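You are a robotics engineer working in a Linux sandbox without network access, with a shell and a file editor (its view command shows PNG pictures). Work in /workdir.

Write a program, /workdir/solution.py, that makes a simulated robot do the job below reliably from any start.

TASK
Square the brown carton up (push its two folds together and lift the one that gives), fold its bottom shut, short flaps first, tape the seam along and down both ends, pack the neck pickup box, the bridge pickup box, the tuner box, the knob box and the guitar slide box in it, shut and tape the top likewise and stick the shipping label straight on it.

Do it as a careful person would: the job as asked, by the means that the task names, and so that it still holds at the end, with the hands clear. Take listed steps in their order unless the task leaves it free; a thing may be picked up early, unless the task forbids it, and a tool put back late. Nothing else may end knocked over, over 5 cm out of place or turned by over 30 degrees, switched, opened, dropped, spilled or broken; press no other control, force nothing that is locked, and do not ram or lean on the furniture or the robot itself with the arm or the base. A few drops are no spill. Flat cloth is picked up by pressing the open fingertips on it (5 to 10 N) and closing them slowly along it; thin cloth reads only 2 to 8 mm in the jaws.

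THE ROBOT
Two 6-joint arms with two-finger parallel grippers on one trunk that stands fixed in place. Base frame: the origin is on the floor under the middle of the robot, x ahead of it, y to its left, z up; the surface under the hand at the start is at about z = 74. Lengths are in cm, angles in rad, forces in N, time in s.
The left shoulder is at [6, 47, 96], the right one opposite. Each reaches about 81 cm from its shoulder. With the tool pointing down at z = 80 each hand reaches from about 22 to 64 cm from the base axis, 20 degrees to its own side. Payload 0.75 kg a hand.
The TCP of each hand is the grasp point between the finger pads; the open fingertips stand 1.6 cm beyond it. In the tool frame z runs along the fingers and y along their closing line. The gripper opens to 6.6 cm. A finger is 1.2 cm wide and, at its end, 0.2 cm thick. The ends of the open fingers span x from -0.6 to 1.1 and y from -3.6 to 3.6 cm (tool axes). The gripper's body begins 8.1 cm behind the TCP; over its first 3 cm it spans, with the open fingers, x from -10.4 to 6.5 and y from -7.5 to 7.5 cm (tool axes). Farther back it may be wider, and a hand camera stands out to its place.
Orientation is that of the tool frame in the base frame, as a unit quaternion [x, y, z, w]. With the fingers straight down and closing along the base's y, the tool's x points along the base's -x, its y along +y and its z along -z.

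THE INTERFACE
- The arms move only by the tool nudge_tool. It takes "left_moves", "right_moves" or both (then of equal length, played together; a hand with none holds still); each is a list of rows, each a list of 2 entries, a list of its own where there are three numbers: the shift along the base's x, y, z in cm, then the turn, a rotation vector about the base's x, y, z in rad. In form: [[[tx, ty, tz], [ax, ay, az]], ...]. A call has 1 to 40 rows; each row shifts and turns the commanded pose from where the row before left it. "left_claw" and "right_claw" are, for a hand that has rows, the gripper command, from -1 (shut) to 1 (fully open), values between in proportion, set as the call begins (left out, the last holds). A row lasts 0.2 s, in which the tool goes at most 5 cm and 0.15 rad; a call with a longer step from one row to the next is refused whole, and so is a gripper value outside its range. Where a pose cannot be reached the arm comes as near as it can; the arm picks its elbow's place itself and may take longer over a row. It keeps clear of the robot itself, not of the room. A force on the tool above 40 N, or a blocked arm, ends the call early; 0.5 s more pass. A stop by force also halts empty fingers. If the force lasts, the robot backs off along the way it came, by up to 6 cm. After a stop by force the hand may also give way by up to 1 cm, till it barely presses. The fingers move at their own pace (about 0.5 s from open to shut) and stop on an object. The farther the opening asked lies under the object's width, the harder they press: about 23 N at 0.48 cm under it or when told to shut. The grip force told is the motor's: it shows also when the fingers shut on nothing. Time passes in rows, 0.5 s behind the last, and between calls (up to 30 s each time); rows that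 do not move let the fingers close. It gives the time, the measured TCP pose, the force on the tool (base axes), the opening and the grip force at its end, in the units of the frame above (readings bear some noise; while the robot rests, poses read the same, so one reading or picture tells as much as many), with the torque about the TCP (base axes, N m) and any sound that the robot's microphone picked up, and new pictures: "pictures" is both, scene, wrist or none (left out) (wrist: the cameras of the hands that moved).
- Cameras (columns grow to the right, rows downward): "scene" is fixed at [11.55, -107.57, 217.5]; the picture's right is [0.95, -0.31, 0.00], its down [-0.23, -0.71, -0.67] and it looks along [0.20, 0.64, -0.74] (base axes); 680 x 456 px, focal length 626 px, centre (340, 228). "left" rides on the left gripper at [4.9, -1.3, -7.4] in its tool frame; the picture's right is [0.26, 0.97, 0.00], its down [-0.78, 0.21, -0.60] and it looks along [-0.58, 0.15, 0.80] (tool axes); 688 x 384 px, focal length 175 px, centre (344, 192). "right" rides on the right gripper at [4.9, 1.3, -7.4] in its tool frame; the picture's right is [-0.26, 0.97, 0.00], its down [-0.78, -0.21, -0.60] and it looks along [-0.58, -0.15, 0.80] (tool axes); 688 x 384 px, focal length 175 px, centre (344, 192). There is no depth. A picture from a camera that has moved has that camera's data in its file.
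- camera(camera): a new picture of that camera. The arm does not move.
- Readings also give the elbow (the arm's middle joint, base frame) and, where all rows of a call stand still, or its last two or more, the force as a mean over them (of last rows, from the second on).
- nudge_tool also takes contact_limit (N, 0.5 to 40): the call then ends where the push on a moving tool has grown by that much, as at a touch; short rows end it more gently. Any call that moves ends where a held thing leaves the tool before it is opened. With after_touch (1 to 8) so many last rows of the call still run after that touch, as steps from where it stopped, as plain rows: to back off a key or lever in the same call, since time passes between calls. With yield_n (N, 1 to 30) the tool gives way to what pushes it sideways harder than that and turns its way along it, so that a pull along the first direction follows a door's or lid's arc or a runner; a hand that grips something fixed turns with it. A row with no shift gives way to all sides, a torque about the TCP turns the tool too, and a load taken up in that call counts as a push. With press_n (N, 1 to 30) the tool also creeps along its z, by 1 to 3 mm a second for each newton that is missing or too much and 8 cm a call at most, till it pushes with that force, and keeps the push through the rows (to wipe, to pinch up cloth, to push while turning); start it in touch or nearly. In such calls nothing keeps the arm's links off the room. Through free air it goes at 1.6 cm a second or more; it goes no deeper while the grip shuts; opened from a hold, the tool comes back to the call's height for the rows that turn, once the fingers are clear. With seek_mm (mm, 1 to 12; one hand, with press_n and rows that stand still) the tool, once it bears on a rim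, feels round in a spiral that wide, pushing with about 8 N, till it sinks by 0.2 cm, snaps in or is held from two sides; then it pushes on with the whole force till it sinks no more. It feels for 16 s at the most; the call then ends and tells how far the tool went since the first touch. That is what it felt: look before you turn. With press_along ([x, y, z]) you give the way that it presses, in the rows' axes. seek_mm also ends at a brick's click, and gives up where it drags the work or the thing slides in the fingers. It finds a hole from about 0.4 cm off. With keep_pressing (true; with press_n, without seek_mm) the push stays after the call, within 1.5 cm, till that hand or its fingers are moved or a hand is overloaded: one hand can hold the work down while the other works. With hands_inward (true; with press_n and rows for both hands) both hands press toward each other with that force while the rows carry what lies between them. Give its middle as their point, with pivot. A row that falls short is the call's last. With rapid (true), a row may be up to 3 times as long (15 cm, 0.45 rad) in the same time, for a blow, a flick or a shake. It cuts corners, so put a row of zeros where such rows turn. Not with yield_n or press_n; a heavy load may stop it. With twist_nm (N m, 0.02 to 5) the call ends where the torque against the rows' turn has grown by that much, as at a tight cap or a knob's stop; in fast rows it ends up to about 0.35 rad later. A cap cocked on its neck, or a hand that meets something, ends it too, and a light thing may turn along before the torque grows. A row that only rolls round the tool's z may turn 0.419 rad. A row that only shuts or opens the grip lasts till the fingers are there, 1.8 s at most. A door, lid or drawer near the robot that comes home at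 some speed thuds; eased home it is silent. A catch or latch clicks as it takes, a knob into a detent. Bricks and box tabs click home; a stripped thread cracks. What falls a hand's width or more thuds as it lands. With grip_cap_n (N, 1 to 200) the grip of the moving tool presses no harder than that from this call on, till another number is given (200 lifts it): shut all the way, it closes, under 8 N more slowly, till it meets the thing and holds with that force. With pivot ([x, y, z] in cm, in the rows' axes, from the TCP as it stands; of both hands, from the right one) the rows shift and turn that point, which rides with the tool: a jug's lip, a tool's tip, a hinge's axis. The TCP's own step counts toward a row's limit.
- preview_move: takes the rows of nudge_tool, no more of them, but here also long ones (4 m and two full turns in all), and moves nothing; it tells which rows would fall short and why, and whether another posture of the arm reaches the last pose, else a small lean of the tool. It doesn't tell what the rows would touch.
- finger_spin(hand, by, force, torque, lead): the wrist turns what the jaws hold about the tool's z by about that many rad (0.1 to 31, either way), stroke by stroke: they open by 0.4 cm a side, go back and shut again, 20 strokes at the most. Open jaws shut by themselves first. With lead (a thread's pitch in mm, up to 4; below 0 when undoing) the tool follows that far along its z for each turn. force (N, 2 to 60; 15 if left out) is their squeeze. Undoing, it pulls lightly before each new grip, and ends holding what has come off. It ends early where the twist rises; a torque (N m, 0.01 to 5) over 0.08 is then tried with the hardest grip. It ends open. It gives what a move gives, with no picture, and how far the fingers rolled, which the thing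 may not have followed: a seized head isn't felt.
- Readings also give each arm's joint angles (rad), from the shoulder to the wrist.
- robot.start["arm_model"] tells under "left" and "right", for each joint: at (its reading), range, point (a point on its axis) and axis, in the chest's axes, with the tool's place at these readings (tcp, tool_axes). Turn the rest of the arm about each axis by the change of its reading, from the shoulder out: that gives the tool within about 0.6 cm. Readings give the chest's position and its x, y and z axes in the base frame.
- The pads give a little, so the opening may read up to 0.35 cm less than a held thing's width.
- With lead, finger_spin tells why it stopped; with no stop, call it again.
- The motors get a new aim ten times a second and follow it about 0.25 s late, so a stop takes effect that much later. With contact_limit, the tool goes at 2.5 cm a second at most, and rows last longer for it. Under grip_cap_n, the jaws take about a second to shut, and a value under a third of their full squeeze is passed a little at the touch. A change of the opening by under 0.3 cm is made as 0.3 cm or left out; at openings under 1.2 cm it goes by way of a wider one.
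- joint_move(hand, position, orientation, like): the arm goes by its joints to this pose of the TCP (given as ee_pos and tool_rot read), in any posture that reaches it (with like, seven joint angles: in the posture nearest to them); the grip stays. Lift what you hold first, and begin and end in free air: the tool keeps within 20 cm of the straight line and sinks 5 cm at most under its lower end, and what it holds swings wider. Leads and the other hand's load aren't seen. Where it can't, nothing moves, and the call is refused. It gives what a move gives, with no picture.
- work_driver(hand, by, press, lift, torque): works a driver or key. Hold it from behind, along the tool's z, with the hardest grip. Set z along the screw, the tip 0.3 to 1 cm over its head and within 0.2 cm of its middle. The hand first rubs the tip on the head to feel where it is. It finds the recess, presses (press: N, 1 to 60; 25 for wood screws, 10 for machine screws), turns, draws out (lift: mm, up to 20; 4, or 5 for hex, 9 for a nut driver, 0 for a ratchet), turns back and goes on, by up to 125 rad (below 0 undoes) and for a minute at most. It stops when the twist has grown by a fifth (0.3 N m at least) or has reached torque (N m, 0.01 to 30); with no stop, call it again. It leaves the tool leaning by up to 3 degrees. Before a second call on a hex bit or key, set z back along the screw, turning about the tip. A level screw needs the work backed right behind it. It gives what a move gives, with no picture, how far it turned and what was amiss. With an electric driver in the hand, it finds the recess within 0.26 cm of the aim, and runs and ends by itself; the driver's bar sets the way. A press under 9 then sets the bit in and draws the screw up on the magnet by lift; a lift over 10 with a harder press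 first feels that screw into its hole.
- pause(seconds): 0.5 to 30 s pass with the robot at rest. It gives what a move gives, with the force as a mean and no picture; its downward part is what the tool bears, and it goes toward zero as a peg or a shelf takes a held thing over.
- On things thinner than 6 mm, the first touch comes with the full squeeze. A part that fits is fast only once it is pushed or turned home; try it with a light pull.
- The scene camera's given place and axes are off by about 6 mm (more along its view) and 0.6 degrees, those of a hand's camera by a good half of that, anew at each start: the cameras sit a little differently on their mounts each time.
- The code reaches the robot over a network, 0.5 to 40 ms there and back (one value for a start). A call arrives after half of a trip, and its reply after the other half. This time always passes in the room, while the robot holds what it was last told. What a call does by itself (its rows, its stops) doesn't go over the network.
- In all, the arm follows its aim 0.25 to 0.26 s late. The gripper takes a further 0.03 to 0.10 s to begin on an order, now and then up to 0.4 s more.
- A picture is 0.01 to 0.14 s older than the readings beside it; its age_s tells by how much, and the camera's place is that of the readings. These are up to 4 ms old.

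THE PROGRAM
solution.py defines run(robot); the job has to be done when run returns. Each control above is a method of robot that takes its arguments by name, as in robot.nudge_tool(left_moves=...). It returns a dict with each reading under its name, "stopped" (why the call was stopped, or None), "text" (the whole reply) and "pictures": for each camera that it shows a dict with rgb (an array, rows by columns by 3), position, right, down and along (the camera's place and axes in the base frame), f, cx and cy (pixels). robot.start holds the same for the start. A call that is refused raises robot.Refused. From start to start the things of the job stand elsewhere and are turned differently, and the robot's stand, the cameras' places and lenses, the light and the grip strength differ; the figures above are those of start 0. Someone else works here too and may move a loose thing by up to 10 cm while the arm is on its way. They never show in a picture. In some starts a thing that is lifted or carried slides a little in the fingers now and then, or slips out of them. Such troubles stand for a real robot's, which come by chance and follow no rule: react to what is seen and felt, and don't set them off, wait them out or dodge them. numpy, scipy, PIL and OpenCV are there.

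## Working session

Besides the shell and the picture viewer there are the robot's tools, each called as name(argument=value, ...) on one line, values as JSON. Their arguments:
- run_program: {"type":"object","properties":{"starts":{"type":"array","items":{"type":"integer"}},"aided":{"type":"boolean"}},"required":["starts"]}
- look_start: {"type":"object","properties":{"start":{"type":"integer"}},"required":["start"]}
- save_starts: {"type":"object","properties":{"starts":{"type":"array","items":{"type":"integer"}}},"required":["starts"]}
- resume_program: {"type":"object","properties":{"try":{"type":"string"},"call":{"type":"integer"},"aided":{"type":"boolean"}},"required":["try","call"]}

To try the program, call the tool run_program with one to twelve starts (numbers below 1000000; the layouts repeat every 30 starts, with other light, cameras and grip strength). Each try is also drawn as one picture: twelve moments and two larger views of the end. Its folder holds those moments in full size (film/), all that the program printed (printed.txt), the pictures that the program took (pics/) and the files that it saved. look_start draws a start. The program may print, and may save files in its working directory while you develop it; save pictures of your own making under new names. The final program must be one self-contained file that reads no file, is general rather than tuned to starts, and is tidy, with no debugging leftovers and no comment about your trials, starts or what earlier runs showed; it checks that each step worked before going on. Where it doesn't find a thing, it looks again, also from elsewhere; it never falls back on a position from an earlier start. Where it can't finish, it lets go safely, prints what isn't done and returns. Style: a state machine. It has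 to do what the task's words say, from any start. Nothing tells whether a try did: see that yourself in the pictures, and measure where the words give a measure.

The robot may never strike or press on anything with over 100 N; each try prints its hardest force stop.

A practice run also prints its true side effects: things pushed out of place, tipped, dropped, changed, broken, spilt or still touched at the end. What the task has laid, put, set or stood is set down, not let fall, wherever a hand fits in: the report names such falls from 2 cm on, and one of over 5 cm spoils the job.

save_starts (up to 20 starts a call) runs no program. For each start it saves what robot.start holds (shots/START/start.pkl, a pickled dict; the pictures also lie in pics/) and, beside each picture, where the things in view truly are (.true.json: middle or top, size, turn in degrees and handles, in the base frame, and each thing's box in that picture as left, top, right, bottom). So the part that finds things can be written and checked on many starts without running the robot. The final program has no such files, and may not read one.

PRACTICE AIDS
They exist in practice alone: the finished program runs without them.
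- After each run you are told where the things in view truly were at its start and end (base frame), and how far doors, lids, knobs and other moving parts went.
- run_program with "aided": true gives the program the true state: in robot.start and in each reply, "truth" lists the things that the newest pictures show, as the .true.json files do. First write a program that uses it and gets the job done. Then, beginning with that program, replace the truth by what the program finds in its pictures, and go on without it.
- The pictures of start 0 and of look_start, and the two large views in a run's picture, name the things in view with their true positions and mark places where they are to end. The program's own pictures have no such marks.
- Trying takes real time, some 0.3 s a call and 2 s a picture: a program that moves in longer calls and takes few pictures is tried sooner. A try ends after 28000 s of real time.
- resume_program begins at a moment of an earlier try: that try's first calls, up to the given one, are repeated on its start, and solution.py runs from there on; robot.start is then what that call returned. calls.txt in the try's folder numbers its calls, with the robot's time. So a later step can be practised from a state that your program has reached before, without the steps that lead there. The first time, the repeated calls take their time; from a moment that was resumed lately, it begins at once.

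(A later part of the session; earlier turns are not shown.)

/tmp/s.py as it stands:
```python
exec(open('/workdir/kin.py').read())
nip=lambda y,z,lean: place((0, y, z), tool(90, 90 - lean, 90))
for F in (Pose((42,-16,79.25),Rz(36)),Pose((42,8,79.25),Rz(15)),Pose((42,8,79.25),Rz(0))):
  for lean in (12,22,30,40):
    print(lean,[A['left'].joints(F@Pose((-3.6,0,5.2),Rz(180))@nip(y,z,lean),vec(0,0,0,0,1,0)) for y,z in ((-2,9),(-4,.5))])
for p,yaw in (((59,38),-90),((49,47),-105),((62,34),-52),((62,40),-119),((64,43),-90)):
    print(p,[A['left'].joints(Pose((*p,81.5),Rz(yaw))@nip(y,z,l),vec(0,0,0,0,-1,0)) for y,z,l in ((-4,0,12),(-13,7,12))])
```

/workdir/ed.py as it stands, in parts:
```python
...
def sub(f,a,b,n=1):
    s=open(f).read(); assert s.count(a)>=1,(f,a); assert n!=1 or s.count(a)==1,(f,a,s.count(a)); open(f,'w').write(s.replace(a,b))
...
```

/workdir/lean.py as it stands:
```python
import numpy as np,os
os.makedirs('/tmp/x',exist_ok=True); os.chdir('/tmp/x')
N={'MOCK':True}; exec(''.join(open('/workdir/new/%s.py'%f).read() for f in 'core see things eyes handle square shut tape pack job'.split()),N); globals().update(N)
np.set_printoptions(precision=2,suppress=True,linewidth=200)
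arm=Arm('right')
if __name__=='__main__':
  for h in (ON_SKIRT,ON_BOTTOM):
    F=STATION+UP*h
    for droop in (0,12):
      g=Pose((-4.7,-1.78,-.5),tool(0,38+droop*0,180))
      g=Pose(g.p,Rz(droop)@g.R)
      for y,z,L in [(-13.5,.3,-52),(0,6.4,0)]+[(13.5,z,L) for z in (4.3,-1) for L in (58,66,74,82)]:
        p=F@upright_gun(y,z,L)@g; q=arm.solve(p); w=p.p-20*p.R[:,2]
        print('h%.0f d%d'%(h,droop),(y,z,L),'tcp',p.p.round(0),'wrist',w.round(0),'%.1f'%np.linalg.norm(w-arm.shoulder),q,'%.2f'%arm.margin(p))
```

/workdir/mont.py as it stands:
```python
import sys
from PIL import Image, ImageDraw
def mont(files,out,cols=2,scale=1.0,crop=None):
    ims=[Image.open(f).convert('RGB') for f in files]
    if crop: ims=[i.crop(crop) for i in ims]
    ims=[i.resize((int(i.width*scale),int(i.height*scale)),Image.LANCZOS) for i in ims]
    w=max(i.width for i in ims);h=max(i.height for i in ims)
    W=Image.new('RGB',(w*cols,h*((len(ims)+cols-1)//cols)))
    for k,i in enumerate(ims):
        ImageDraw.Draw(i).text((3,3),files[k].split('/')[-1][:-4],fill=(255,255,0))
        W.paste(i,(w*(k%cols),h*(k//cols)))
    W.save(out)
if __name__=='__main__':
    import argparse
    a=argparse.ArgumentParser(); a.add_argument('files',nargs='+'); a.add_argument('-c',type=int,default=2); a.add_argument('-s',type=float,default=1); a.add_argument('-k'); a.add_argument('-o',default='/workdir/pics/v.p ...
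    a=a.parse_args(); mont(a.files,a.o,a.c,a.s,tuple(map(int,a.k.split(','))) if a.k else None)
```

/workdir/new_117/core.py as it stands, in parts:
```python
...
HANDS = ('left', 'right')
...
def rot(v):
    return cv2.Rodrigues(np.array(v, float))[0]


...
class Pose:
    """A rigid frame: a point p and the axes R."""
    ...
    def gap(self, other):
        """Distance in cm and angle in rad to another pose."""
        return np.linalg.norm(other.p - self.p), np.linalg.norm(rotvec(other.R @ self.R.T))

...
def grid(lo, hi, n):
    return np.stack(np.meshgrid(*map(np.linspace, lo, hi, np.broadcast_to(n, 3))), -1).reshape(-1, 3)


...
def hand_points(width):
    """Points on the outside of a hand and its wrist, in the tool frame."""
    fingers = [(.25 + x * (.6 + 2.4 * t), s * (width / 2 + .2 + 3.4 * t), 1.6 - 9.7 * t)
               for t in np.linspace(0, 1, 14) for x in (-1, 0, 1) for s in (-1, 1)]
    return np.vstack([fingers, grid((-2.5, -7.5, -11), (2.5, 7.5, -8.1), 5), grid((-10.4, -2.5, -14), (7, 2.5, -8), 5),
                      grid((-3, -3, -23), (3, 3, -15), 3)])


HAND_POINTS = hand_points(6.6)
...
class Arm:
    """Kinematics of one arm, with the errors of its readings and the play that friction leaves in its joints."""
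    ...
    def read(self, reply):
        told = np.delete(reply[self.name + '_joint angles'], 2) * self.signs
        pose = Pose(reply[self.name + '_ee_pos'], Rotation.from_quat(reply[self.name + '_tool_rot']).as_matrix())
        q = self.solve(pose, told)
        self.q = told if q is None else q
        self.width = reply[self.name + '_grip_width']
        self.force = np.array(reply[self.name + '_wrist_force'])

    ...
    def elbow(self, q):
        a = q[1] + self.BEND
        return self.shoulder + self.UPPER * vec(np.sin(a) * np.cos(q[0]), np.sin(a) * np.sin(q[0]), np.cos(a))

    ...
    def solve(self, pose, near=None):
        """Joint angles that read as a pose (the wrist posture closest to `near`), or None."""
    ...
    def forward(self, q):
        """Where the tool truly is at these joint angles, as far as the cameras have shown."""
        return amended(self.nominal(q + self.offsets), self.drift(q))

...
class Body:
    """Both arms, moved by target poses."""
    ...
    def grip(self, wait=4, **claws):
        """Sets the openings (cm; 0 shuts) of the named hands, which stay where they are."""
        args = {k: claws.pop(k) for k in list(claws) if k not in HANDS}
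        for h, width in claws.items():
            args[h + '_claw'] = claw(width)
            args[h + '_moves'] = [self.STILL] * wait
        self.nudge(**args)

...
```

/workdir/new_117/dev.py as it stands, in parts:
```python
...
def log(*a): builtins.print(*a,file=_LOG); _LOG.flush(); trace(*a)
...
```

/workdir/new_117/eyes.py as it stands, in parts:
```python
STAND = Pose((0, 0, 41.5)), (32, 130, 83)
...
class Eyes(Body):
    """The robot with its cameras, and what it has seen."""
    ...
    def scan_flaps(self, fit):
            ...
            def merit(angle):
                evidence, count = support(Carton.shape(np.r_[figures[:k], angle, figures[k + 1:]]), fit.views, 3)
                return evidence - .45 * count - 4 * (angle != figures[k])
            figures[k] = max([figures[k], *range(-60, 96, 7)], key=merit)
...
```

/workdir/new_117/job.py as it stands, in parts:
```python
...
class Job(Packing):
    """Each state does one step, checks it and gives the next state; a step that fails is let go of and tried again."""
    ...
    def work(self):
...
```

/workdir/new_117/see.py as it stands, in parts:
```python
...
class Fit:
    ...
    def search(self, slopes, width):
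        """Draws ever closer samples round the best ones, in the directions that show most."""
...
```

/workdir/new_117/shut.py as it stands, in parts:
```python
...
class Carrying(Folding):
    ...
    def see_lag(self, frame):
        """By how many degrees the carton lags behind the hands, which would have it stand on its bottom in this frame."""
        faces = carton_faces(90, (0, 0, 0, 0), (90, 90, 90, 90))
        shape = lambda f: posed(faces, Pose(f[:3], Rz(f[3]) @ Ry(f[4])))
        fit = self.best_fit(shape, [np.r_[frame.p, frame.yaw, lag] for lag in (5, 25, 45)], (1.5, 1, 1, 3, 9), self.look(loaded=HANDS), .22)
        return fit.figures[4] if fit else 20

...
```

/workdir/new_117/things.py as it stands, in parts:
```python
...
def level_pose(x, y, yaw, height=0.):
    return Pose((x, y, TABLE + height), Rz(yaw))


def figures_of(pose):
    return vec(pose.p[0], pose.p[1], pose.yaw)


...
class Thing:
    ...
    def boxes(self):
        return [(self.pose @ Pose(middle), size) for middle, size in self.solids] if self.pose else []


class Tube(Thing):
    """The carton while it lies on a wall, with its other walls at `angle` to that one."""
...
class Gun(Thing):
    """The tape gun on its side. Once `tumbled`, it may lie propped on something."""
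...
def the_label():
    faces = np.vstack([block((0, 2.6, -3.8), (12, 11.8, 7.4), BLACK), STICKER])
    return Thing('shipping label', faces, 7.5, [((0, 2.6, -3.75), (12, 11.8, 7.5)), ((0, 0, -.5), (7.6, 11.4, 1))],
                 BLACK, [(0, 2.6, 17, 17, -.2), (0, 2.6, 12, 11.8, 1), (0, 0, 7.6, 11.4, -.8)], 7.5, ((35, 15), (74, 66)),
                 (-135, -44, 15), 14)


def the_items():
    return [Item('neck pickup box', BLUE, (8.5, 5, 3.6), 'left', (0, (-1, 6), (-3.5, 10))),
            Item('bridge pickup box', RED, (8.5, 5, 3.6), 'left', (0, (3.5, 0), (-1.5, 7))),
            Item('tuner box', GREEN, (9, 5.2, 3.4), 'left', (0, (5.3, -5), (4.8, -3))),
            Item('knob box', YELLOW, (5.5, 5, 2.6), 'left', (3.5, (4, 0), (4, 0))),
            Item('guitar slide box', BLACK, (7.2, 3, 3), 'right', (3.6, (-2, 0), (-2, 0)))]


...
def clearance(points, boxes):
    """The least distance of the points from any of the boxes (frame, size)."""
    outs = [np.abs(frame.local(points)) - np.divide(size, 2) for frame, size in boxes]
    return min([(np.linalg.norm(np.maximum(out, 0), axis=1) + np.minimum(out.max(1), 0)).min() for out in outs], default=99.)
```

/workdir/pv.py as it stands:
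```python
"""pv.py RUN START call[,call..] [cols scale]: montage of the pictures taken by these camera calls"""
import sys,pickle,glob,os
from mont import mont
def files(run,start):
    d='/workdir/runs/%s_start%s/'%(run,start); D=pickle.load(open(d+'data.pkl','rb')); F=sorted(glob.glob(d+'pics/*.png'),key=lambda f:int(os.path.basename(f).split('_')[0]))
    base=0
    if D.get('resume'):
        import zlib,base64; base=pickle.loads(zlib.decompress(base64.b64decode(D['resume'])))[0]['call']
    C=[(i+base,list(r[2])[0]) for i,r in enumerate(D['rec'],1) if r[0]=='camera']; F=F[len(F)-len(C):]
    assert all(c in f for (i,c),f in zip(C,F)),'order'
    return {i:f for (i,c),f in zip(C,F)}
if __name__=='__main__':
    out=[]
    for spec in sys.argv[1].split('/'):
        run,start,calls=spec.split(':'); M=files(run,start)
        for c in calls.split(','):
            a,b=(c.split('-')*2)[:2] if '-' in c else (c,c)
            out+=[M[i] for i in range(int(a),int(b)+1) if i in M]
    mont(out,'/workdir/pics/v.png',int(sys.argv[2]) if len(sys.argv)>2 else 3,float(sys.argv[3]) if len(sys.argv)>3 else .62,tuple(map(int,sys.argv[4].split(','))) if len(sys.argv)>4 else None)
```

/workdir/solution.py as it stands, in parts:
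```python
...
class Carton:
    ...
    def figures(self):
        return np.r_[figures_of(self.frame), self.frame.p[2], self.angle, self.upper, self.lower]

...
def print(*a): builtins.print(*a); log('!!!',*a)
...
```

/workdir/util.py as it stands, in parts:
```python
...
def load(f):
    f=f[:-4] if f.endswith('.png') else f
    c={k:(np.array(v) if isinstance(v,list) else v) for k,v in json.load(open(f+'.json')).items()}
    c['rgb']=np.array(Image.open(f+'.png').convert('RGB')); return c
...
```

```bash
cd /workdir; for s in 69 60 73 76 70; do echo == $s; grep -B3 -A3 "on_wall.*snap" runs/117_start$s/log.txt | cut -c1-100; python3 rl.py 117 $s; done; cat f.sh
```

```text
== 69
see close_on:1074 #500 p188 sr q0.83/358 m79 z0 tape g [ 52.3 -64.1 -50.1] d[0.4 0.2] 1 t0 z0.0
see sight_roller:1673 #510 p191 lrs q0.67/771 m110 z11 gun [-0.  -0.2 -0.1 -0.5  5.8  0.4] box [ 40.
see sight_roller:1673 #515 p194 lrs q0.67/747 m111 z3 gun [ 0.1 -0.  -0.   0.2 -0.3  0.2] box [ 40.5
  TXT 518 on_wall:1691 ['heard: rip, snap, rip']
  TXT 519 on_wall:1692 ['heard: snap, rip']
  TXT 520 run_tape:1704 ['heard: rip']
see sight_roller:1673 #523 p197 lrs q0.68/680 m103 z5 gun [-0.   0.2  0.  -0.1  0.3  1.8] box [ 40.5
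  TXT 525 run_tape:1707 ['heard: rip']
206(-0.2 -13.3 0.3 L-53 g0.7) 208(-0.1 -13.7 0.4 L-52 g1.1) 209(-0.5 -12.6 0.1 L-50 g0.0)r 210(-0.1 -12.6 1.6 L-47 g0.0)r 211(0.8 -6.6 8.3 L-16 g1.8)r 216(-0.3 -8.9 7.0 L-11 g0.5) 217(-0.2 -8.4 6.7 L-13 g0.2)r 218(0.0 -1.7 6.7 L-4 g0.2)rrr 219(0.1 -1.2 6.7 L-5 g0.2)r 223(0.1 -1.2 6.6 L-5 g0.1) 224(0.1 -1.2 6.6 L-5 g0.1) 225(0.1 -1.3 6.6 L-5 g0.1) 226(0.6 6.2 6.6 L8 g0.1)rrrr 227(0.1 8.1 6.6 L14 g0.1)r 228(-1.0 12.8 5.2 L10 g0.2)r 232(-0.6 12.8 2.3 L62 g0.2)r 233(-0.3 12.8 0.4 L62 g0.2)r 234(-0.1 13.5 -0.1 L54 g0.9) 235(-0.3 16.3 10.4 L27 g6.0)S 
516(0.1 -13.5 0.2 L-53 g0.9) 517(0.1 -13.5 0.3 L-52 g0.9) 518(0.1 -12.6 0.4 L-51 g0.0)rSr 519(0.7 -12.7 3.5 L-46 g0.1)Sr 520(0.7 -7.1 8.7 L-15 g2.2)r 524(-0.3 -9.4 6.8 L-10 g0.3) 525(-0.2 -8.4 6.7 L-14 g0.2)r 526(-0.5 -1.8 6.7 L-5 g0.2)rrr 527(-0.7 -1.9 6.6 L-5 g0.1) 531(-0.7 -1.9 6.6 L-5 g0.1) 532(-0.7 -1.9 6.6 L-5 g0.1) 533(-0.7 -1.9 6.6 L-5 g0.1) 534(-0.6 -2.0 6.6 L-4 g0.1) 535(0.2 5.9 6.6 L8 g0.1)rrrrr 536(0.1 8.6 6.6 L13 g0.1)r 537(0.4 10.5 6.6 L14 g0.1)r 538(-0.8 12.7 5.4 L11 g0.1) 541(-0.3 13.7 4.7 L65 g1.1) 542(-0.6 12.7 3.0 L63 g0.1)r 543(-0.3 12.7 0.6 L61 g0.1)r 544(-0.2 13.3 -0.1 L53 g0.7) 545(-0.6 15.8 9.8 L27 g5.2)S 

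== 60
see sight_roller:1673 #543 p202 lrs q0.67/853 m119 z22 gun [-0.1 -0.2  0.1 -0.4 13.1  0.3] box [ 40.
see sight_roller:1673 #549 p205 lrs q0.66/795 m114 z6 gun [ 0.2  0.  -0.   0.5  0.2  1.4] box [ 40.2
  TXT 553 on_wall:1691 ['heard: rip']
  TXT 554 on_wall:1692 ['heard: snap, rip, rip']
see sight_roller:1673 #558 p208 lrs q0.66/635 m93 z3 gun [-0.1 -0.1 -0.  -0.1 -0.4  1. ] box [ 40.4 
  TXT 560 run_tape:1707 ['heard: rip']
  TXT 561 run_tape:1708 ['heard: rip, rip, rip']
238(0.0 -13.6 1.0 L-53 g1.0) 239(-0.2 -13.6 1.0 L-53 g1.0) 240(-1.1 -12.7 -0.5 L-53 g0.1) 241(-0.2 -12.6 3.1 L-47 g-0.0)rr 242(0.3 -6.5 8.5 L-14 g2.0)r 246(-0.1 -8.9 7.2 L-11 g0.7) 247(-0.1 -8.4 6.7 L-13 g0.2)r 248(-0.1 -1.7 6.7 L-4 g0.2)rrrr 249(-0.5 -1.3 6.6 L-4 g0.1) 253(-0.5 -1.3 6.6 L-4 g0.1) 254(-0.5 -1.3 6.6 L-4 g0.1) 255(-0.4 -1.2 6.7 L-5 g0.2) 256(-0.6 -1.1 6.7 L-5 g0.2) 257(0.1 5.8 6.6 L8 g0.1)rrrr 258(-0.1 8.2 6.6 L14 g0.1)r 259(-1.5 12.9 5.2 L11 g0.3)r 263(-1.5 12.8 2.7 L62 g0.2) 264(-1.4 12.7 0.5 L62 g0.1)r 266(-0.9 17.2 10.2 L28 g6.4)S 
550(-0.1 -13.7 1.0 L-53 g1.1) 551(-0.4 -13.4 1.1 L-54 g0.8) 552(-0.0 -13.6 0.7 L-53 g1.0) 553(-0.2 -12.6 -0.4 L-53 g-0.0)r 554(0.3 -12.6 3.7 L-47 g0.0)Srr 559(-0.2 -9.4 7.3 L-11 g0.8) 560(-0.2 -8.5 6.6 L-14 g0.1)r 561(0.0 -1.8 6.6 L-5 g0.1)rrr 562(0.0 -1.8 6.6 L-5 g0.1) 566(-0.2 -1.7 6.6 L-6 g0.1) 567(-0.2 -1.7 6.6 L-6 g0.1) 568(-0.1 -1.8 6.6 L-5 g0.1) 569(0.1 6.0 6.6 L7 g0.1)rrrrr 570(0.1 8.7 6.6 L12 g0.1)r 571(-1.2 12.4 5.6 L10 g-0.1)r 575(-1.3 12.9 2.7 L61 g0.3)r 576(-0.7 12.9 0.9 L60 g0.3)r 578(-0.6 16.7 10.1 L27 g6.0)S 

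== 73
see close_on:1074 #506 p201 sr q0.85/352 m80 z0 tape g [ 51.8 -64.2 -50.2] d[0.1 0.5] 1 t0 z0.0
see sight_roller:1673 #514 p204 lrs q0.69/796 m120 z11 gun [-0.2 -0.  -0.  -0.5  7.6  0.8] box [ 40.
see sight_roller:1673 #519 p207 lrs q0.69/728 m115 z2 gun [ 0.1 -0.1 -0.1  0.2 -0.3  0.2] box [ 40.6
  TXT 522 on_wall:1691 ['heard: rip, snap, rip']
  TXT 523 on_wall:1692 ['heard: snap, rip']
  TXT 524 run_tape:1704 ['heard: rip']
see sight_roller:1673 #527 p210 lrs q0.66/578 m84 z3 gun [0.  0.2 0.1 0.3 0.3 1.6] box [ 40.7 -18.3 
  TXT 529 run_tape:1707 ['heard: rip']
225(-0.5 -13.6 0.3 L-53 g1.0) 226(-0.1 -13.6 0.7 L-53 g1.0) 227(-0.2 -12.7 0.2 L-50 g0.1)r 228(0.0 -12.5 2.5 L-47 g-0.1)r 229(0.1 -6.7 8.5 L-16 g2.0)r 234(-0.0 -8.7 7.2 L-11 g0.7) 235(-0.1 -8.2 6.7 L-13 g0.2)r 236(0.0 -1.9 6.7 L-4 g0.2)rrr 237(-0.2 -1.6 6.7 L-4 g0.2) 241(-0.2 -1.7 6.7 L-4 g0.2) 242(-0.2 -1.7 6.7 L-4 g0.2) 243(-0.1 -1.8 6.7 L-4 g0.2)r 244(0.1 5.7 6.6 L8 g0.1)rrr 245(0.1 8.3 6.6 L14 g0.1)rr 246(-1.5 12.7 4.8 L11 g0.1)r 250(-1.2 12.8 3.0 L62 g0.2)r 251(-0.8 12.8 0.5 L61 g0.2)r 252(-0.1 13.4 -0.3 L54 g0.8) 253(-0.4 16.5 10.8 L25 g6.3)S 
520(0.0 -13.5 0.2 L-53 g0.9) 521(0.1 -13.6 0.7 L-53 g1.0) 522(0.0 -12.6 0.2 L-50 g0.0)rSr 523(0.5 -12.7 3.4 L-46 g0.1)Sr 524(0.4 -7.1 8.6 L-14 g2.1)r 528(-0.1 -9.1 7.3 L-11 g0.8) 529(-0.0 -8.4 6.6 L-14 g0.1)r 530(-0.2 -2.0 6.6 L-5 g0.1)rrr 531(-0.0 -1.9 6.7 L-5 g0.2) 535(-0.0 -1.9 6.7 L-5 g0.2) 536(-0.0 -1.9 6.7 L-5 g0.2) 537(0.0 -2.1 6.6 L-4 g0.1) 538(0.8 5.6 6.6 L8 g0.1)rrrr 539(0.7 8.3 6.6 L13 g0.1)rr 540(0.5 10.6 6.6 L13 g0.1)r 541(-0.7 12.7 5.4 L11 g0.1) 544(-0.2 13.7 5.0 L65 g1.1) 545(-0.7 12.9 3.0 L62 g0.3)r 546(-0.3 12.9 1.0 L60 g0.3)r 547(0.5 12.9 0.3 L55 g0.3) 548(-0.3 15.4 10.2 L26 g5.2)S 

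== 76
  TXT 582 run_tape:1710 ['heard: rip, rip']
  TXT 583 run_tape:1713 ['heard: rip']
  TXT 588 on_wall:1691 ['heard: rip']
  TXT 589 on_wall:1692 ['heard: rip, snap, rip']
  TXT 591 stow_gun:1734 ['heard: snap']
see tape_cover:1751 #602 p227 lrs q0.62/352 m44 z4 box [ 40.8 -17.6  35.9] w90 [97 91 87 88] d[0.1 0
tape cover 603 [100. 100. 100.]
230(-0.4 -13.7 1.3 L-53 g1.1) 231(-0.4 -13.3 1.1 L-54 g0.7) 232(-0.9 -12.6 -0.4 L-52 g0.0)r 233(-0.2 -12.7 2.6 L-44 g0.1)r 234(0.2 -5.9 8.7 L-16 g2.2)r 238(-0.7 -8.9 7.4 L-12 g0.9) 239(-0.4 -8.2 6.7 L-14 g0.2)r 240(-0.3 -1.5 6.6 L-5 g0.1)rrrr 241(-0.3 -1.3 6.7 L-6 g0.2) 245(-0.3 -1.3 6.6 L-6 g0.1) 246(-0.3 -1.3 6.6 L-6 g0.1) 247(-0.4 -1.3 6.6 L-6 g0.1) 248(-0.1 5.9 6.6 L8 g0.1)rrrr 249(-0.2 8.5 6.6 L14 g0.1)r 250(-1.6 12.9 5.0 L11 g0.3)r 254(-0.8 12.8 2.8 L62 g0.2)r 255(-1.0 12.8 0.2 L61 g0.2)r 257(-1.2 17.8 9.5 L30 g6.5)S 
563(-0.3 -13.5 0.8 L-54 g0.9) 564(-0.0 -13.4 1.3 L-54 g0.8) 565(-0.0 -12.6 1.4 L-52 g-0.0)r 566(0.4 -12.6 4.0 L-48 g0.0)r 567(0.4 -6.9 9.1 L-15 g2.6)r 571(-0.2 -9.1 7.4 L-12 g0.9) 572(-0.1 -8.1 6.7 L-15 g0.2)r 573(-0.3 -1.6 6.6 L-6 g0.1)rrrr 574(-0.2 -1.6 6.6 L-6 g0.1) 578(-0.2 -1.5 6.6 L-6 g0.1) 579(-0.2 -1.5 6.6 L-6 g0.1) 580(-0.3 -1.5 6.6 L-6 g0.1) 581(0.3 5.5 6.6 L8 g0.1)rrr 582(0.1 8.2 6.6 L13 g0.1)rr 583(0.0 10.5 6.6 L13 g0.1)r 584(-1.6 12.8 5.2 L11 g0.2) 588(-0.7 12.8 2.4 L61 g0.2)r 589(0.2 12.8 0.0 L58 g0.2)rSr 591(0.5 17.0 9.4 L26 g5.8)S 

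== 70
see sight_roller:1673 #226 p96 lrs q0.61/833 m105 z2 gun [0.2 0.  0.  0.2 0.3 0.8] box [ 41.2 -17.7 
  TXT 229 on_wall:1691 ['heard: rip']
  TXT 231 on_wall:1695 ['heard: rip']
  TXT 234 on_wall:1691 ['heard: snap']
  TXT 235 on_wall:1692 ['heard: rip']
  TXT 236 run_tape:1704 ['heard: rip, rip']
see sight_roller:1673 #240 p99 lrs q0.67/673 m99 z5 gun [-0.1 -0.1 -0.   0.3 -0.8  0.6] box [ 41.2 -
227(-0.3 -13.6 0.6 L-54 g1.0) 228(-0.2 -13.6 0.8 L-53 g1.0) 229(-0.5 -12.8 0.2 L-50 g0.2)r 230(-0.3 -12.5 1.6 L-47 g-0.1) 231(0.2 -12.6 1.8 L-51 g0.0)r 232(-0.4 -13.6 -0.2 L-51 g1.0) 233(-0.2 -13.8 -0.0 L-51 g1.2) 234(-0.7 -12.6 -1.6 L-49 g0.0)S 235(-0.3 -12.7 1.2 L-44 g0.1)r 236(0.5 -5.1 8.6 L-19 g2.1)rr 241(0.1 -9.3 7.1 L-11 g0.6) 242(0.2 -8.8 6.7 L-12 g0.2)r 243(0.4 -1.8 6.7 L-4 g0.2)rrr 244(0.7 -1.2 6.6 L-5 g0.1)r 248(0.7 -1.3 6.7 L-5 g0.2) 249(0.5 -1.4 6.6 L-5 g0.1) 250(0.6 -1.5 6.6 L-4 g0.1) 251(0.2 6.1 6.6 L8 g0.1)rrrr 252(-0.1 8.3 6.6 L14 g0.1)r 253(-0.5 10.7 6.6 L14 g0.1)r 254(-1.5 13.2 4.5 L11 g0.6) 258(-0.9 12.8 2.4 L62 g0.2)r 259(-0.6 12.9 0.0 L60 g0.3)r 261(-0.3 17.2 9.9 L27 g6.2)S 
555(-0.2 -13.6 0.7 L-54 g1.0) 556(-0.1 -13.3 1.1 L-54 g0.7) 557(-0.2 -12.6 1.0 L-52 g0.0)r 558(0.3 -12.6 3.9 L-48 g0.0)rr 559(0.6 -7.1 8.6 L-14 g2.1)r 563(-0.1 -9.7 7.4 L-11 g0.9) 564(-0.2 -8.9 6.6 L-14 g0.1)r 565(-0.0 -2.2 6.7 L-5 g0.2)rrr 566(0.1 -2.2 6.6 L-5 g0.1) 570(0.1 -2.1 6.6 L-5 g0.1) 571(0.1 -2.1 6.6 L-5 g0.1) 572(-0.1 -2.0 6.6 L-5 g0.1) 573(0.2 6.0 6.6 L7 g0.1)rrrrr 574(0.1 8.8 6.6 L11 g0.1)r 575(-0.1 11.0 6.6 L12 g0.1)r 576(-1.3 12.8 5.2 L10 g0.2) 580(-0.8 13.0 2.4 L60 g0.4)r 581(-0.3 12.9 0.1 L59 g0.3)r 582(0.2 14.1 -0.2 L51 g1.5)Sr 583(-0.4 16.9 10.1 L25 g6.2)S 

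#!/bin/bash
# f.sh RUN: failures of a batch
for d in /workdir/runs/$1_start*; do echo "== ${d##*start}: $(grep -a '^END' $d/log.txt | cut -c5-) $(grep -a 'tape cover' $d/log.txt | sed 's/tape cover [0-9]*//; s/\.//g; s/  */ /g' | tr -d '\n') $(grep -ao "heard: [a-z, ]*" $d/log.txt | sed 's/heard: //; s/rip/r/g; s/snap/S/g; s/, //g' | tr -d '\n' | sed 's/rrrrr*/R/g')"
grep -a -A1 'at failure\|CRASH' $d/log.txt | grep -v '^--' | sed "s/.*\] \['/  ['/; s/'//g; s/, move:[0-9]*//; s/, nudge:[0-9]*//; s/(the readings.*//; s/; the commanded.*//; s/the force on the tool passed its limit/FORCE/; s/stopped in //; s/!!! [a-z_ ]*://" | tr '\n' ' ' | sed 's/  */ /g; s/ \[/\n  [/g' | grep -v '^$' | cut -c1-200; echo; done | grep -v '^$'
```

```bash
cd /workdir; for s in 69 73 76 50; do grep "tape_cover" runs/117_start$s/log.txt | cut -c1-40 | tail -1; done; python3 - <<'E'
import re,subprocess
from pv import files
from PIL import Image
ims=[]
for s,cam in ((69,'right'),(73,'right'),(50,'right'),(76,'left'),(70,'left'),(50,'left')):
    n=int(re.findall(r'tape_cover:\d+ #(\d+)',open(f'runs/117_start{s}/log.txt').read())[-1]); M=files(117,s)
    f=[M[i] for i in range(n-2,n+1) if cam in M[i]][0]; ims.append(Image.open(f).crop((180,0,500,240)).resize((640,480),Image.LANCZOS))
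W=Image.new('RGB',(1920,960))
for i,m in enumerate(ims): W.paste(m,(i%3*640,i//3*480))
W.save('pics/v.png')
E
```

```text
see tape_cover:1751 #556 p203 lrs q0.64/
see tape_cover:1751 #559 p216 lrs q0.65/
see tape_cover:1751 #602 p227 lrs q0.62/
see tape_cover:1751 #556 p203 lrs q0.66/
```

View /workdir/pics/v.png

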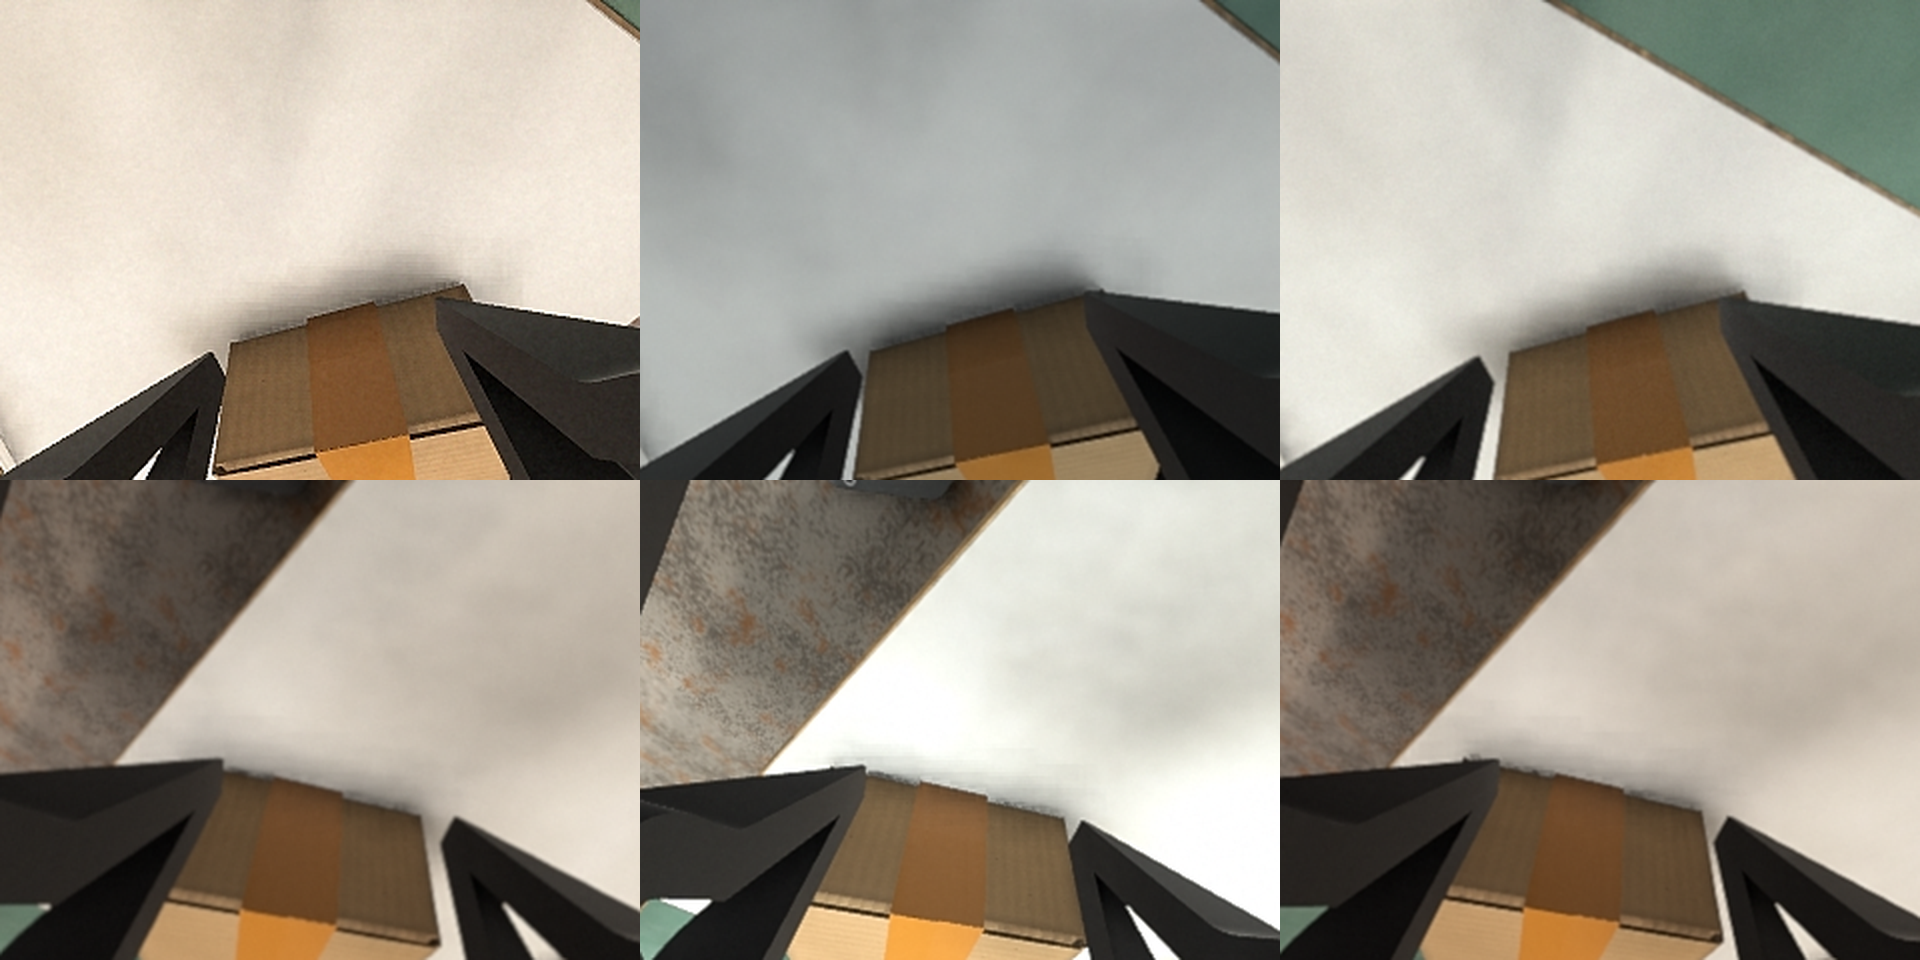

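```bash
cd /workdir; cat > e118.py <<'E'
from ed import *
sub('eyes.py',"evidence - .45 * count - 4 * (angle != figures[k])","evidence - .32 * count - 7 * (angle != figures[k])")
sub('shut.py',"fit.figures[4] if fit else 20","fit.figures[4] if fit else 25")
E
python3 e118.py; ./b.sh final; cat > unused.py <<'E'
import ast,re,collections
src=open('/workdir/solution.py').read(); T=ast.parse(src)
loads=collections.Counter(); defs={}
for n in ast.walk(T):
    if isinstance(n,ast.Name): (loads.update([n.id]) if isinstance(n.ctx,ast.Load) else defs.setdefault(n.id,n.lineno))
    if isinstance(n,ast.Attribute): (loads.update([n.attr]) if isinstance(n.ctx,ast.Load) else defs.setdefault(n.attr,n.lineno))
    if isinstance(n,(ast.FunctionDef,ast.ClassDef)): defs.setdefault(n.name,n.lineno)
    if isinstance(n,ast.alias): defs.setdefault(n.asname or n.name,0)
print([k for k in defs if not loads[k] and "'%s'"%k not in src and not k.startswith('_')])
for f in ast.walk(T):
    if isinstance(f,ast.FunctionDef):
        L={n.id for n in ast.walk(f) if isinstance(n,ast.Name) and isinstance(n.ctx,ast.Load)}
        S={n.id for n in ast.walk(f) if isinstance(n,ast.Name) and isinstance(n.ctx,ast.Store)}|{a.arg for a in f.args.args+f.args.kwonlyargs}
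        if S-L-{'_','self'}: print(f.name,S-L-{'_','self'})
print(len(src.split('\n')),'lines',collections.Counter(len(l)//10*10 for l in src.split('\n') if len(l)>110))
E
python3 unused.py; grep -n "\.force\|self.views\|shades(" solution.py | cut -c1-140; python3 -m pyflakes --version; python3 -m black --version
```

```text
[]
2067 lines Counter({110: 76, 120: 55, 130: 23, 140: 5})
156:        self.q = self.aim = self.sent = self.side = self.width = self.force = None
165:        self.force = np.array(reply[self.name + '_wrist_force'])
509:    def shades(self, points):
638:        self.shape, self.views, self.n = shape, views, len(guess)
662:        for view, error in zip(self.views, x[self.n:].reshape(-1, 6)):
670:        self.outlines, by_figures, by_errors = [Outline(faces, view) for view in self.views], [], []
671:        for view, outline in zip(self.views, self.outlines):
681:        return np.hstack([outline.evidence(view, reach) for view, outline in zip(self.views, self.outlines)])
1003:        self.errors, self.tints, self.views = Errors(self.arm), {}, []
1095:            shade = view.shades(np.stack(np.broadcast_arrays(np.arange(30., 76), ys[:, None], TABLE), -1))
1117:        self.views = views
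1758:            for view in self.views:
1760:                    warmth = view.shades(box(line + np.outer((-.6, .6, -5.5, 5.5), (1, 0, 0))[:, None])) @ (1, 0, -1)
1869:        fit = self.best_fit(shape, [vec(LABEL_X, 0, 0)], (1.5, 1.5, 8), self.views)
1872:            white = np.concatenate([likeness(view.at(spots), WHITE) > 0 for view in self.views])
python3.13: No module named pyflakes
python3.13: No module named black
```

```bash
cd /workdir; cat tab.py; python3 - <<'E'
from lean import *
import pickle,glob,re
L=pickle.load(open('/workdir/lay.pkl','rb'))
walls={}
for f in glob.glob('/workdir/runs/11*_start*/log.txt'):
    m=re.search(r'^wall ([\d.]+)',open(f).read(),re.M)
    if m: walls[int(re.search(r'start(\d+)',f).group(1))%30]=float(m.group(1))
for n in range(30):
    print('%2d'%n,'w%.0f'%walls.get(n,0),' | '.join('%3.0f %3.0f %4.0f'%tuple(figures_of(Pose(*p))) if p else '   none     ' for p in L[n]))
E
```

```text
import json,pickle,numpy as np
def things(s):
    T={}
    for c in ('scene','left','right'):
        for t in json.load(open(f'shots/{s}/pics/000_{c}.true.json'))['things']:
            T.setdefault(t['name'],t)
    return T
if __name__=='__main__':
    names=set()
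    for s in range(30):
        T=things(s); names|=set(T)
    print(names)
    for n in ['brown carton inside','red tape gun','shipping label','neck pickup box','bridge pickup box','tuner box','knob box','guitar slide box']:
        print(n)
        for s in range(30):
            t=things(s).get(n)
            if t: print('  ',s,t.get('centre',t.get('top')),t['size'],t['yaw'],t.get('handles',''), end=';' if s%2==0 else '\n')
            else: print('  ',s,None)
 0 w63  48  16  -85 |  62  35  -97 |  51 -22    7 |  37  31   84 |  46  36  107 |  42  48   68 |  53  53  121 |  56 -41   45
 1 w64  43  11  -73 |  58  41 -107 |  52 -27   10 |  34  31   41 |  39  54   99 |  37  43  152 |  47  44   79 |  45 -44   -8
 2 w62  44  13  -85 |  60  37  -88 |  53 -26   -5 |  37  33   94 |  49  34   80 |  46  45  155 |  55  53   87 |  44 -40  163
 3 w61  43  10  -78 |  61  40  -80 |  58 -21    4 |  36  31   97 |  51  33   84 |  40  42   13 |  44  52   49 |  43 -40   63
 4 w63  45  18  -92 |  62  35  -52 |  51 -24    3 |  36  37   83 |  49  36  108 |  37  50  139 |  48  51  105 |  43 -44   14
 5 w66  47  16 -107 |  63  47  -87 |  53 -16   -5 |  38  37  107 |  49  40   14 |  36  51   32 |  48  56   47 |  53 -31  133
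 6 w74  50  26 -110 |  54  48  -90 |  46 -14    5 |  37  64   26 |  42  55   12 |  29  50   92 |  47  63  160 |  42 -29   86
 7 w64  49  14  -90 |  59  38  -91 |  51 -24    5 |  34  34   67 |  50  40  130 |  38  52   65 |  53  53  135 |  56 -43   71
 8 w68  33  15  -95 |  52  45  -75 |  46 -17  -13 |  30  42   57 |  41  42  120 |  31  56   60 |  42  62  173 |  43 -33  160
 9 w64  43  14  -90 |  54  38  -91 |  46 -24    5 |  50  52  177 |  35  35  161 |  29  45   89 |  62  26   73 |  46 -44   77
10 w63  43  14  -91 |  54  37  -91 |  46 -25    5 |  30  37   65 |  61  14   88 |  40  54  133 |  30  53   86 |    none     
11 w62  49  14  -91 |  59  38  -91 |  51 -24    5 |  36  34   57 |  45  34   89 |  41  48  170 |  40  55  179 |  53 -39  139
12 w68  52  19  -99 |  62  43  -92 |  48 -17    2 |  37  37  102 |  48  44  142 |  48  61   30 |  58  58  132 |  57 -33   36
13 w62  40  12  -68 |  55  39  -84 |  49 -29   -1 |  37  34  142 |  65  24   93 |  44  49   36 |  32  55 -176 |  62 -42  139
14 w68  44  19  -90 |  55  43  -90 |  47 -20    6 |  32  43  170 |  45  41  155 |  31  53   56 |  61  31   89 |  36 -32  154
15 w62  42   8  -79 |  61  36  -72 |    none      |  34  30   99 |  45  34   90 |  53  54  165 |  47  44   79 |    none     
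16 w63  39  14  -69 |  49  48 -106 |  45 -22    8 |  48  33  164 |  65   9  103 |  37  54   88 |  64  34   41 |  52 -41   29
17 w63  48  13  -91 |  59  38  -91 |  51 -25    5 |  43  43   16 |  49  30  142 |  33  46   99 |  56  51 -104 |  44 -37  176
18 w63  49  16  -83 |  57  38  -93 |    none      |  32  35   65 |  42  35  115 |  50  51   26 |  31  51   54 |    none     
19 w63  44  13  -98 |  61  39  -72 |  54 -23  -14 |  48  55   63 |  38  46   79 |  49  41    6 |    none      |  55 -41  162
20 w68  44  19  -90 |  54  43  -92 |  46 -19    5 |  61  25   70 |  41  37   71 |  43  61   70 |  35  49   52 |    none     
21 w62  47  14  -77 |  61  38 -102 |  49 -24    8 |  36  33   47 |  49  33    3 |  38  49   53 |  60  54   26 |  61 -40  146
22 w62  50  18 -109 |  64  36  -95 |  58 -21   -4 |  36  33   72 |  45  37   98 |  38  50  169 |  51  54  120 |  49 -37    2
23 w68  47  18 -107 |  58  42  -78 |  45 -20    2 |  33  47  151 |  45  39  120 |  37  58  152 |  62  58   56 |  41 -31   26
24 w63  51  14  -94 |  62  41 -117 |  53 -21   -5 |  59  55    2 |  37  32   59 |  36  51   99 |  46  40  168 |  52 -34    5
25 w62  50  10  -88 |  62  37 -105 |  52 -26   -3 |  37  29  106 |  47  40    8 |  38  51  106 |  56  53   26 |  51 -42  126
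26 w63  47  15  -81 |  59  38  -89 |  49 -22    5 |  32  31   88 |  48  33  174 |  42  45  117 |  32  52  153 |  54 -38  115
27 w69  53  19  -91 |  64  43  -92 |  56 -20    4 |  40  35  168 |  42  54  123 |  56  60  167 |  55  39  102 |  55 -35    3
28 w63  49  16 -103 |  58  40  -72 |  46 -21   21 |  32  32   80 |  41  35  109 |  32  52  101 |  46  47  126 |  32 -38   -5
29 w62  48  14  -90 |  59  38  -90 |  51 -24    6 |    none      |  67  28   -1 |  38  51   -0 |  51  54   77 |  53 -39  152
```

```bash
cd /workdir; cat > synth.py <<'E'
"""synth.py A B: kinematic runs on made-up layouts"""
import os; os.environ['OPENBLAS_NUM_THREADS']='1'
import sys,pickle,glob,re,traceback,time
from lean import *
import lean; N=lean.N; cv2.setNumThreads(1)
L=pickle.load(open('/workdir/lay.pkl','rb')); ST=[pickle.load(open('/workdir/shots/%d/start.pkl'%n,'rb')) for n in range(30)]
WALL=dict(zip(range(30),[63,64,62,61,63,66,74,64,68,64,63,62,68,62,68,62,63,63,63,63,68,62,62,68,63,62,63,69,63,62]))
def layout(seed):
    r=np.random.default_rng(seed)
    if seed<30: return WALL[seed],[figures_of(Pose(*(L[seed][k] or L[0][k]))) for k in range(8)]
    while True:
        n=r.integers(30); wall=WALL[n]; T=[Tube(),the_label(),Gun()]+the_items(); out=[]; ok=True
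        for k,t in enumerate(T):
            for _ in range(60):
                m=r.integers(30); p=L[m][k if k in (0,1,2,7) else r.integers(3,7)]
                if not p: continue
                f=figures_of(Pose(*p))+(0,wall-WALL[m],0)+r.uniform(-1,1,3)*(1.5,1.5,5 if k<3 else 90)
                t.pose=level_pose(*f,t.height); pts=np.vstack([F(grid(np.divide(s,-2),np.divide(s,2),7)) for F,s in t.boxes()])
                if pts[:,1].max()<wall-2.5 and pts[:,0].max()<71 and pts[:,0].min()>19 and all(clearance(pts,o.boxes())>(2 if k>2 else .5) for o in T[:k]): break
            else: ok=False; break
            out.append(f)
        if ok: return wall,out
class V:
    camera='x'
    def at(s,p): return np.zeros((1,3))
    def hide(s,p): pass
Eyes.look=lambda b,*a,**k:[V()]; Eyes.pick_out=lambda b,t,v:t.pose; Eyes.see_wall=lambda b:setattr(b.left,'wall',b.W)
def see_carton(b,*c,flaps=None,**k):
    if flaps is not None: b.carton.upper=np.array(flaps,float)
    return b.carton.frame
Eyes.see_carton=see_carton; Eyes.see_tube=lambda b,*a,**k:max(a)+1; Job.see_label=lambda b:np.zeros(3); Job.tape_cover=lambda b:[1]; Job.sight_roller=lambda b:0; Job.see_lag=lambda b,f:30
Body.clamp=lambda b,h,lo,hi,w:b.grip(**{h:(lo+hi)/2}); Arm.play=lambda a,q:(np.zeros(6),np.full(6,1e-5))
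SKIP={'work','run','nudge','move','reach','travel','swing','sweep','grip','press','rub','feel','clamp','<lambda>','nudge_tool','warn','<module>','check','hover','close_on'}
def where(): return '>'.join([f.name for f in traceback.extract_stack() if f.name not in SKIP][-3:])
class R:
    class Refused(Exception): pass
    def __init__(s,n): s.o={k:v for k,v in ST[n%30].items() if k!='pictures'}; s.start=dict(s.o); s.W={}
    def warn(s,k,v): k=where()+' '+k; s.W[k]=min(v,s.W.get(k,9))
    def check(s,h,P,w,q):
        b=s.job; pts=P(hand_points(w)); W=where()
        for t in [b.flat,b.gun,b.label]+b.items:
            if t is b.flat and re.search('flat|lift_fold|stand_up',W) or t is b.label and 'peel' in W or t is b.gun and re.search('gun|tape',W) or t is s.cur: continue
            c=clearance(pts,t.boxes())
            if c<0: s.warn('%s hits %s'%(h,t.name),c)
        if h=='left':
            c=b.W-max(P(HAND_POINTS)[:,1].max()-.5,b.left.elbow(q)[1]+6.5)
            if c<0: s.warn('wall',c)
        c=clearance(pts,[STAND])
        if c<.5: s.warn(h+' stand',c)
    def nudge_tool(s,**k):
        for h in HANDS:
            if h+'_claw' in k: s.o[h+'_grip_width']=(k[h+'_claw']+1)*3.3
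            if h+'_moves' not in k: continue
            A=s.job.arm[h]; P=Pose(s.o[h+'_ee_pos'],Rotation.from_quat(s.o[h+'_tool_rot']).as_matrix()); q=A.q
            for t,a in k[h+'_moves']:
                if not np.any(t) and not np.any(a): continue
                P=Pose(P.p+t,rot(a)@P.R); q2=A.solve(P,q)
                if q2 is None: s.warn(h+' unreachable',0); continue
                if abs(q2-q).max()>.6: s.warn(h+' fast joint',-abs(q2-q).max())
                q=q2; s.check(h,P,s.o[h+'_grip_width'],q)
            s.o[h+'_ee_pos']=P.p.tolist(); s.o[h+'_tool_rot']=Rotation.from_matrix(P.R).as_quat().tolist(); s.o[h+'_joint angles']=np.insert(q*A.signs,2,0).tolist()
        return dict(s.o,text='heard: rip',stopped=None)
    def joint_move(s,hand,position,orientation,like):
        s.o[hand+'_ee_pos']=position; s.o[hand+'_tool_rot']=orientation; s.o[hand+'_joint angles']=like; return dict(s.o)
_pick=Job.pick
def pick(b,item): b.robot.cur=item; return _pick(b,item)
Job.pick=pick
_follow=Arm.follow
def follow(a,poses):
    Q=_follow(a,poses); d=a.forward(Q[-1]).gap(poses[-1])
    if d[0]>1 or d[1]>.1: ROBOT.warn(a.name+' short',-max(d[0],10*d[1]))
    return Q
Arm.follow=follow
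if __name__=='__main__':
  for seed in (range(int(sys.argv[1]),int(sys.argv[2])) if len(sys.argv)>2 else eval(sys.argv[1])):
    wall,F=layout(seed); ROBOT=r=R(seed); r.cur=None; r.job=b=Job(r); b.W=wall; b.TRIES=2; msgs=[]; N['print']=lambda *a:msgs.append(' '.join(a))
    for t,f in zip([b.flat,b.label,b.gun]+b.items,F): t.pose=level_pose(*f,t.height)
    t0=time.time(); b.work()
    print(seed,b.state,msgs,{k:round(float(v),1) for k,v in r.W.items()},flush=True)
    if len(sys.argv)==2: print('  w',wall,' | '.join('%.0f %.0f %.0f'%tuple(f) for f in F))
E
time python3 synth.py 0 4
```

```text
0 done [] {}
1 done [] {}
2 done [] {}
3 done [] {}
real	0m18.694s
user	0m18.411s
sys	0m0.068s
```

```bash
cd /workdir; time (python3 synth.py 4 110 > /tmp/s1.txt & python3 synth.py 110 216 > /tmp/s2.txt; wait); cat /tmp/s1.txt /tmp/s2.txt | wc -l; cat /tmp/s1.txt /tmp/s2.txt | grep -v "done \[\] {}" | cut -c1-260
```

```text
212
6 done [] {'bring_to_bench>carry_flat>where left hits shipping label': -0.5}
29 done [] {'pick>pick>where left hits shipping label': -0.1}
43 clear_bench ['clear_bench: the knob box is out of reach', 'clear_bench: the knob box is out of reach', 'Not done: clear_bench, bring_to_bench, square_up, stand_carton, fold_bottom, tape_bottom, turn_over, open_top, pack_boxes, fold_top, tape_top, put_label,
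51 clear_bench ['clear_bench: the tuner box is out of reach', 'clear_bench: the tuner box is out of reach', 'Not done: clear_bench, bring_to_bench, square_up, stand_carton, fold_bottom, tape_bottom, turn_over, open_top, pack_boxes, fold_top, tape_top, put_labe
56 done [] {'carry_flat>follow>where right short': -6.0}
88 bring_to_bench ['bring_to_bench: there is no room for the hands beside the folds', 'bring_to_bench: there is no room for the hands beside the folds', 'Not done: bring_to_bench, square_up, stand_carton, fold_bottom, tape_bottom, turn_over, open_top, pack_box
105 done [] {'pick>pick>where left hits shipping label': -0.1}
107 clear_bench ['clear_bench: the bridge pickup box is out of reach', 'clear_bench: the bridge pickup box is out of reach', 'Not done: clear_bench, bring_to_bench, square_up, stand_carton, fold_bottom, tape_bottom, turn_over, open_top, pack_boxes, fold_top, t
119 bring_to_bench ['bring_to_bench: there is no room for the hands beside the folds', 'bring_to_bench: there is no room for the hands beside the folds', 'Not done: bring_to_bench, square_up, stand_carton, fold_bottom, tape_bottom, turn_over, open_top, pack_bo
172 bring_to_bench ['bring_to_bench: there is no room for the hands beside the folds', 'bring_to_bench: there is no room for the hands beside the folds', 'Not done: bring_to_bench, square_up, stand_carton, fold_bottom, tape_bottom, turn_over, open_top, pack_bo
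176 done [] {'carry_flat>follow>where right short': -6.1, 'stick_label>follow>where right short': -1.3}
183 done [] {'bring_to_bench>carry_flat>where left hits shipping label': -0.5}
185 done [] {'bring_to_bench>carry_flat>where left hits shipping label': -0.5}
197 done [] {'bring_to_bench>push_flat>where left hits shipping label': -1.3, 'bring_to_bench>carry_flat>where left hits shipping label': -0.5}
210 bring_to_bench ['bring_to_bench: something lies beside the folds', 'bring_to_bench: something lies beside the folds', 'Not done: bring_to_bench, square_up, stand_carton, fold_bottom, tape_bottom, turn_over, open_top, pack_boxes, fold_top, tape_top, put_lab
real	8m30.258s
user	16m49.451s
sys	0m1.762s
```

```bash
cd /workdir; python3 synth.py "[43,51,107,56,176,88,119,172,210,197]" | cut -c1-150 | sed "s/'Not done.*//"
```

```text
43 clear_bench ['clear_bench: the knob box is out of reach', 'clear_bench: the knob box is out of reach', 
  w 62 43 10 -95 | 54 40 -86 | 50 -26 10 | 39 54 164 | 36 35 203 | 55 53 -10 | 65 7 119 | 44 -41 170
51 clear_bench ['clear_bench: the tuner box is out of reach', 'clear_bench: the tuner box is out of reach', 
  w 62 48 14 -106 | 58 36 -74 | 46 -25 5 | 52 54 29 | 41 53 88 | 66 7 91 | 38 41 159 | 52 -39 78
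107 clear_bench ['clear_bench: the bridge pickup box is out of reach', 'clear_bench: the bridge pickup box is out of reach', 
  w 61 44 11 -96 | 48 46 -101 | 46 -26 3 | 29 34 104 | 64 6 74 | 38 40 95 | 49 32 34 | 61 -41 142
56 done [] {'carry_flat>follow>where right short': -6.0}
  w 62 45 16 -75 | 61 34 -98 | 45 -24 4 | 30 42 152 | 36 34 30 | 42 47 171 | 32 54 -146 | 62 -42 143
176 done [] {'carry_flat>follow>where right short': -6.1, 'stick_label>follow>where right short': -1.3}
  w 74 52 25 -87 | 61 54 -83 | 53 -10 -7 | 37 61 148 | 48 51 51 | 38 44 17 | 47 68 76 | 54 -27 73
88 bring_to_bench ['bring_to_bench: there is no room for the hands beside the folds', 'bring_to_bench: there is no room for the hands beside the folds
  w 62 51 14 -108 | 54 36 -92 | 53 -26 -15 | 31 49 124 | 52 52 97 | 34 33 207 | 43 50 86 | 51 -43 116
119 bring_to_bench ['bring_to_bench: there is no room for the hands beside the folds', 'bring_to_bench: there is no room for the hands beside the fold
  w 68 50 22 -107 | 50 45 -80 | 50 -18 6 | 40 58 160 | 33 38 114 | 56 58 14 | 37 51 169 | 61 -36 144
172 bring_to_bench ['bring_to_bench: there is no room for the hands beside the folds', 'bring_to_bench: there is no room for the hands beside the fold
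  w 63 48 13 -109 | 54 37 -90 | 46 -24 1 | 37 34 53 | 37 53 -17 | 52 51 -11 | 28 43 34 | 36 -37 73
210 bring_to_bench ['bring_to_bench: something lies beside the folds', 'bring_to_bench: something lies beside the folds', 
  w 68 47 20 -76 | 61 45 -86 | 45 -18 5 | 52 59 146 | 51 43 -65 | 31 56 116 | 36 43 122 | 42 -32 -23
197 done [] {'bring_to_bench>push_flat>where left hits shipping label': -1.3, 'bring_to_bench>carry_flat>where left hits shipping label': -0.5}
  w 63 50 17 -102 | 53 36 -87 | 48 -24 10 | 46 50 250 | 56 55 96 | 36 42 126 | 32 32 67 | 32 -37 -1
```

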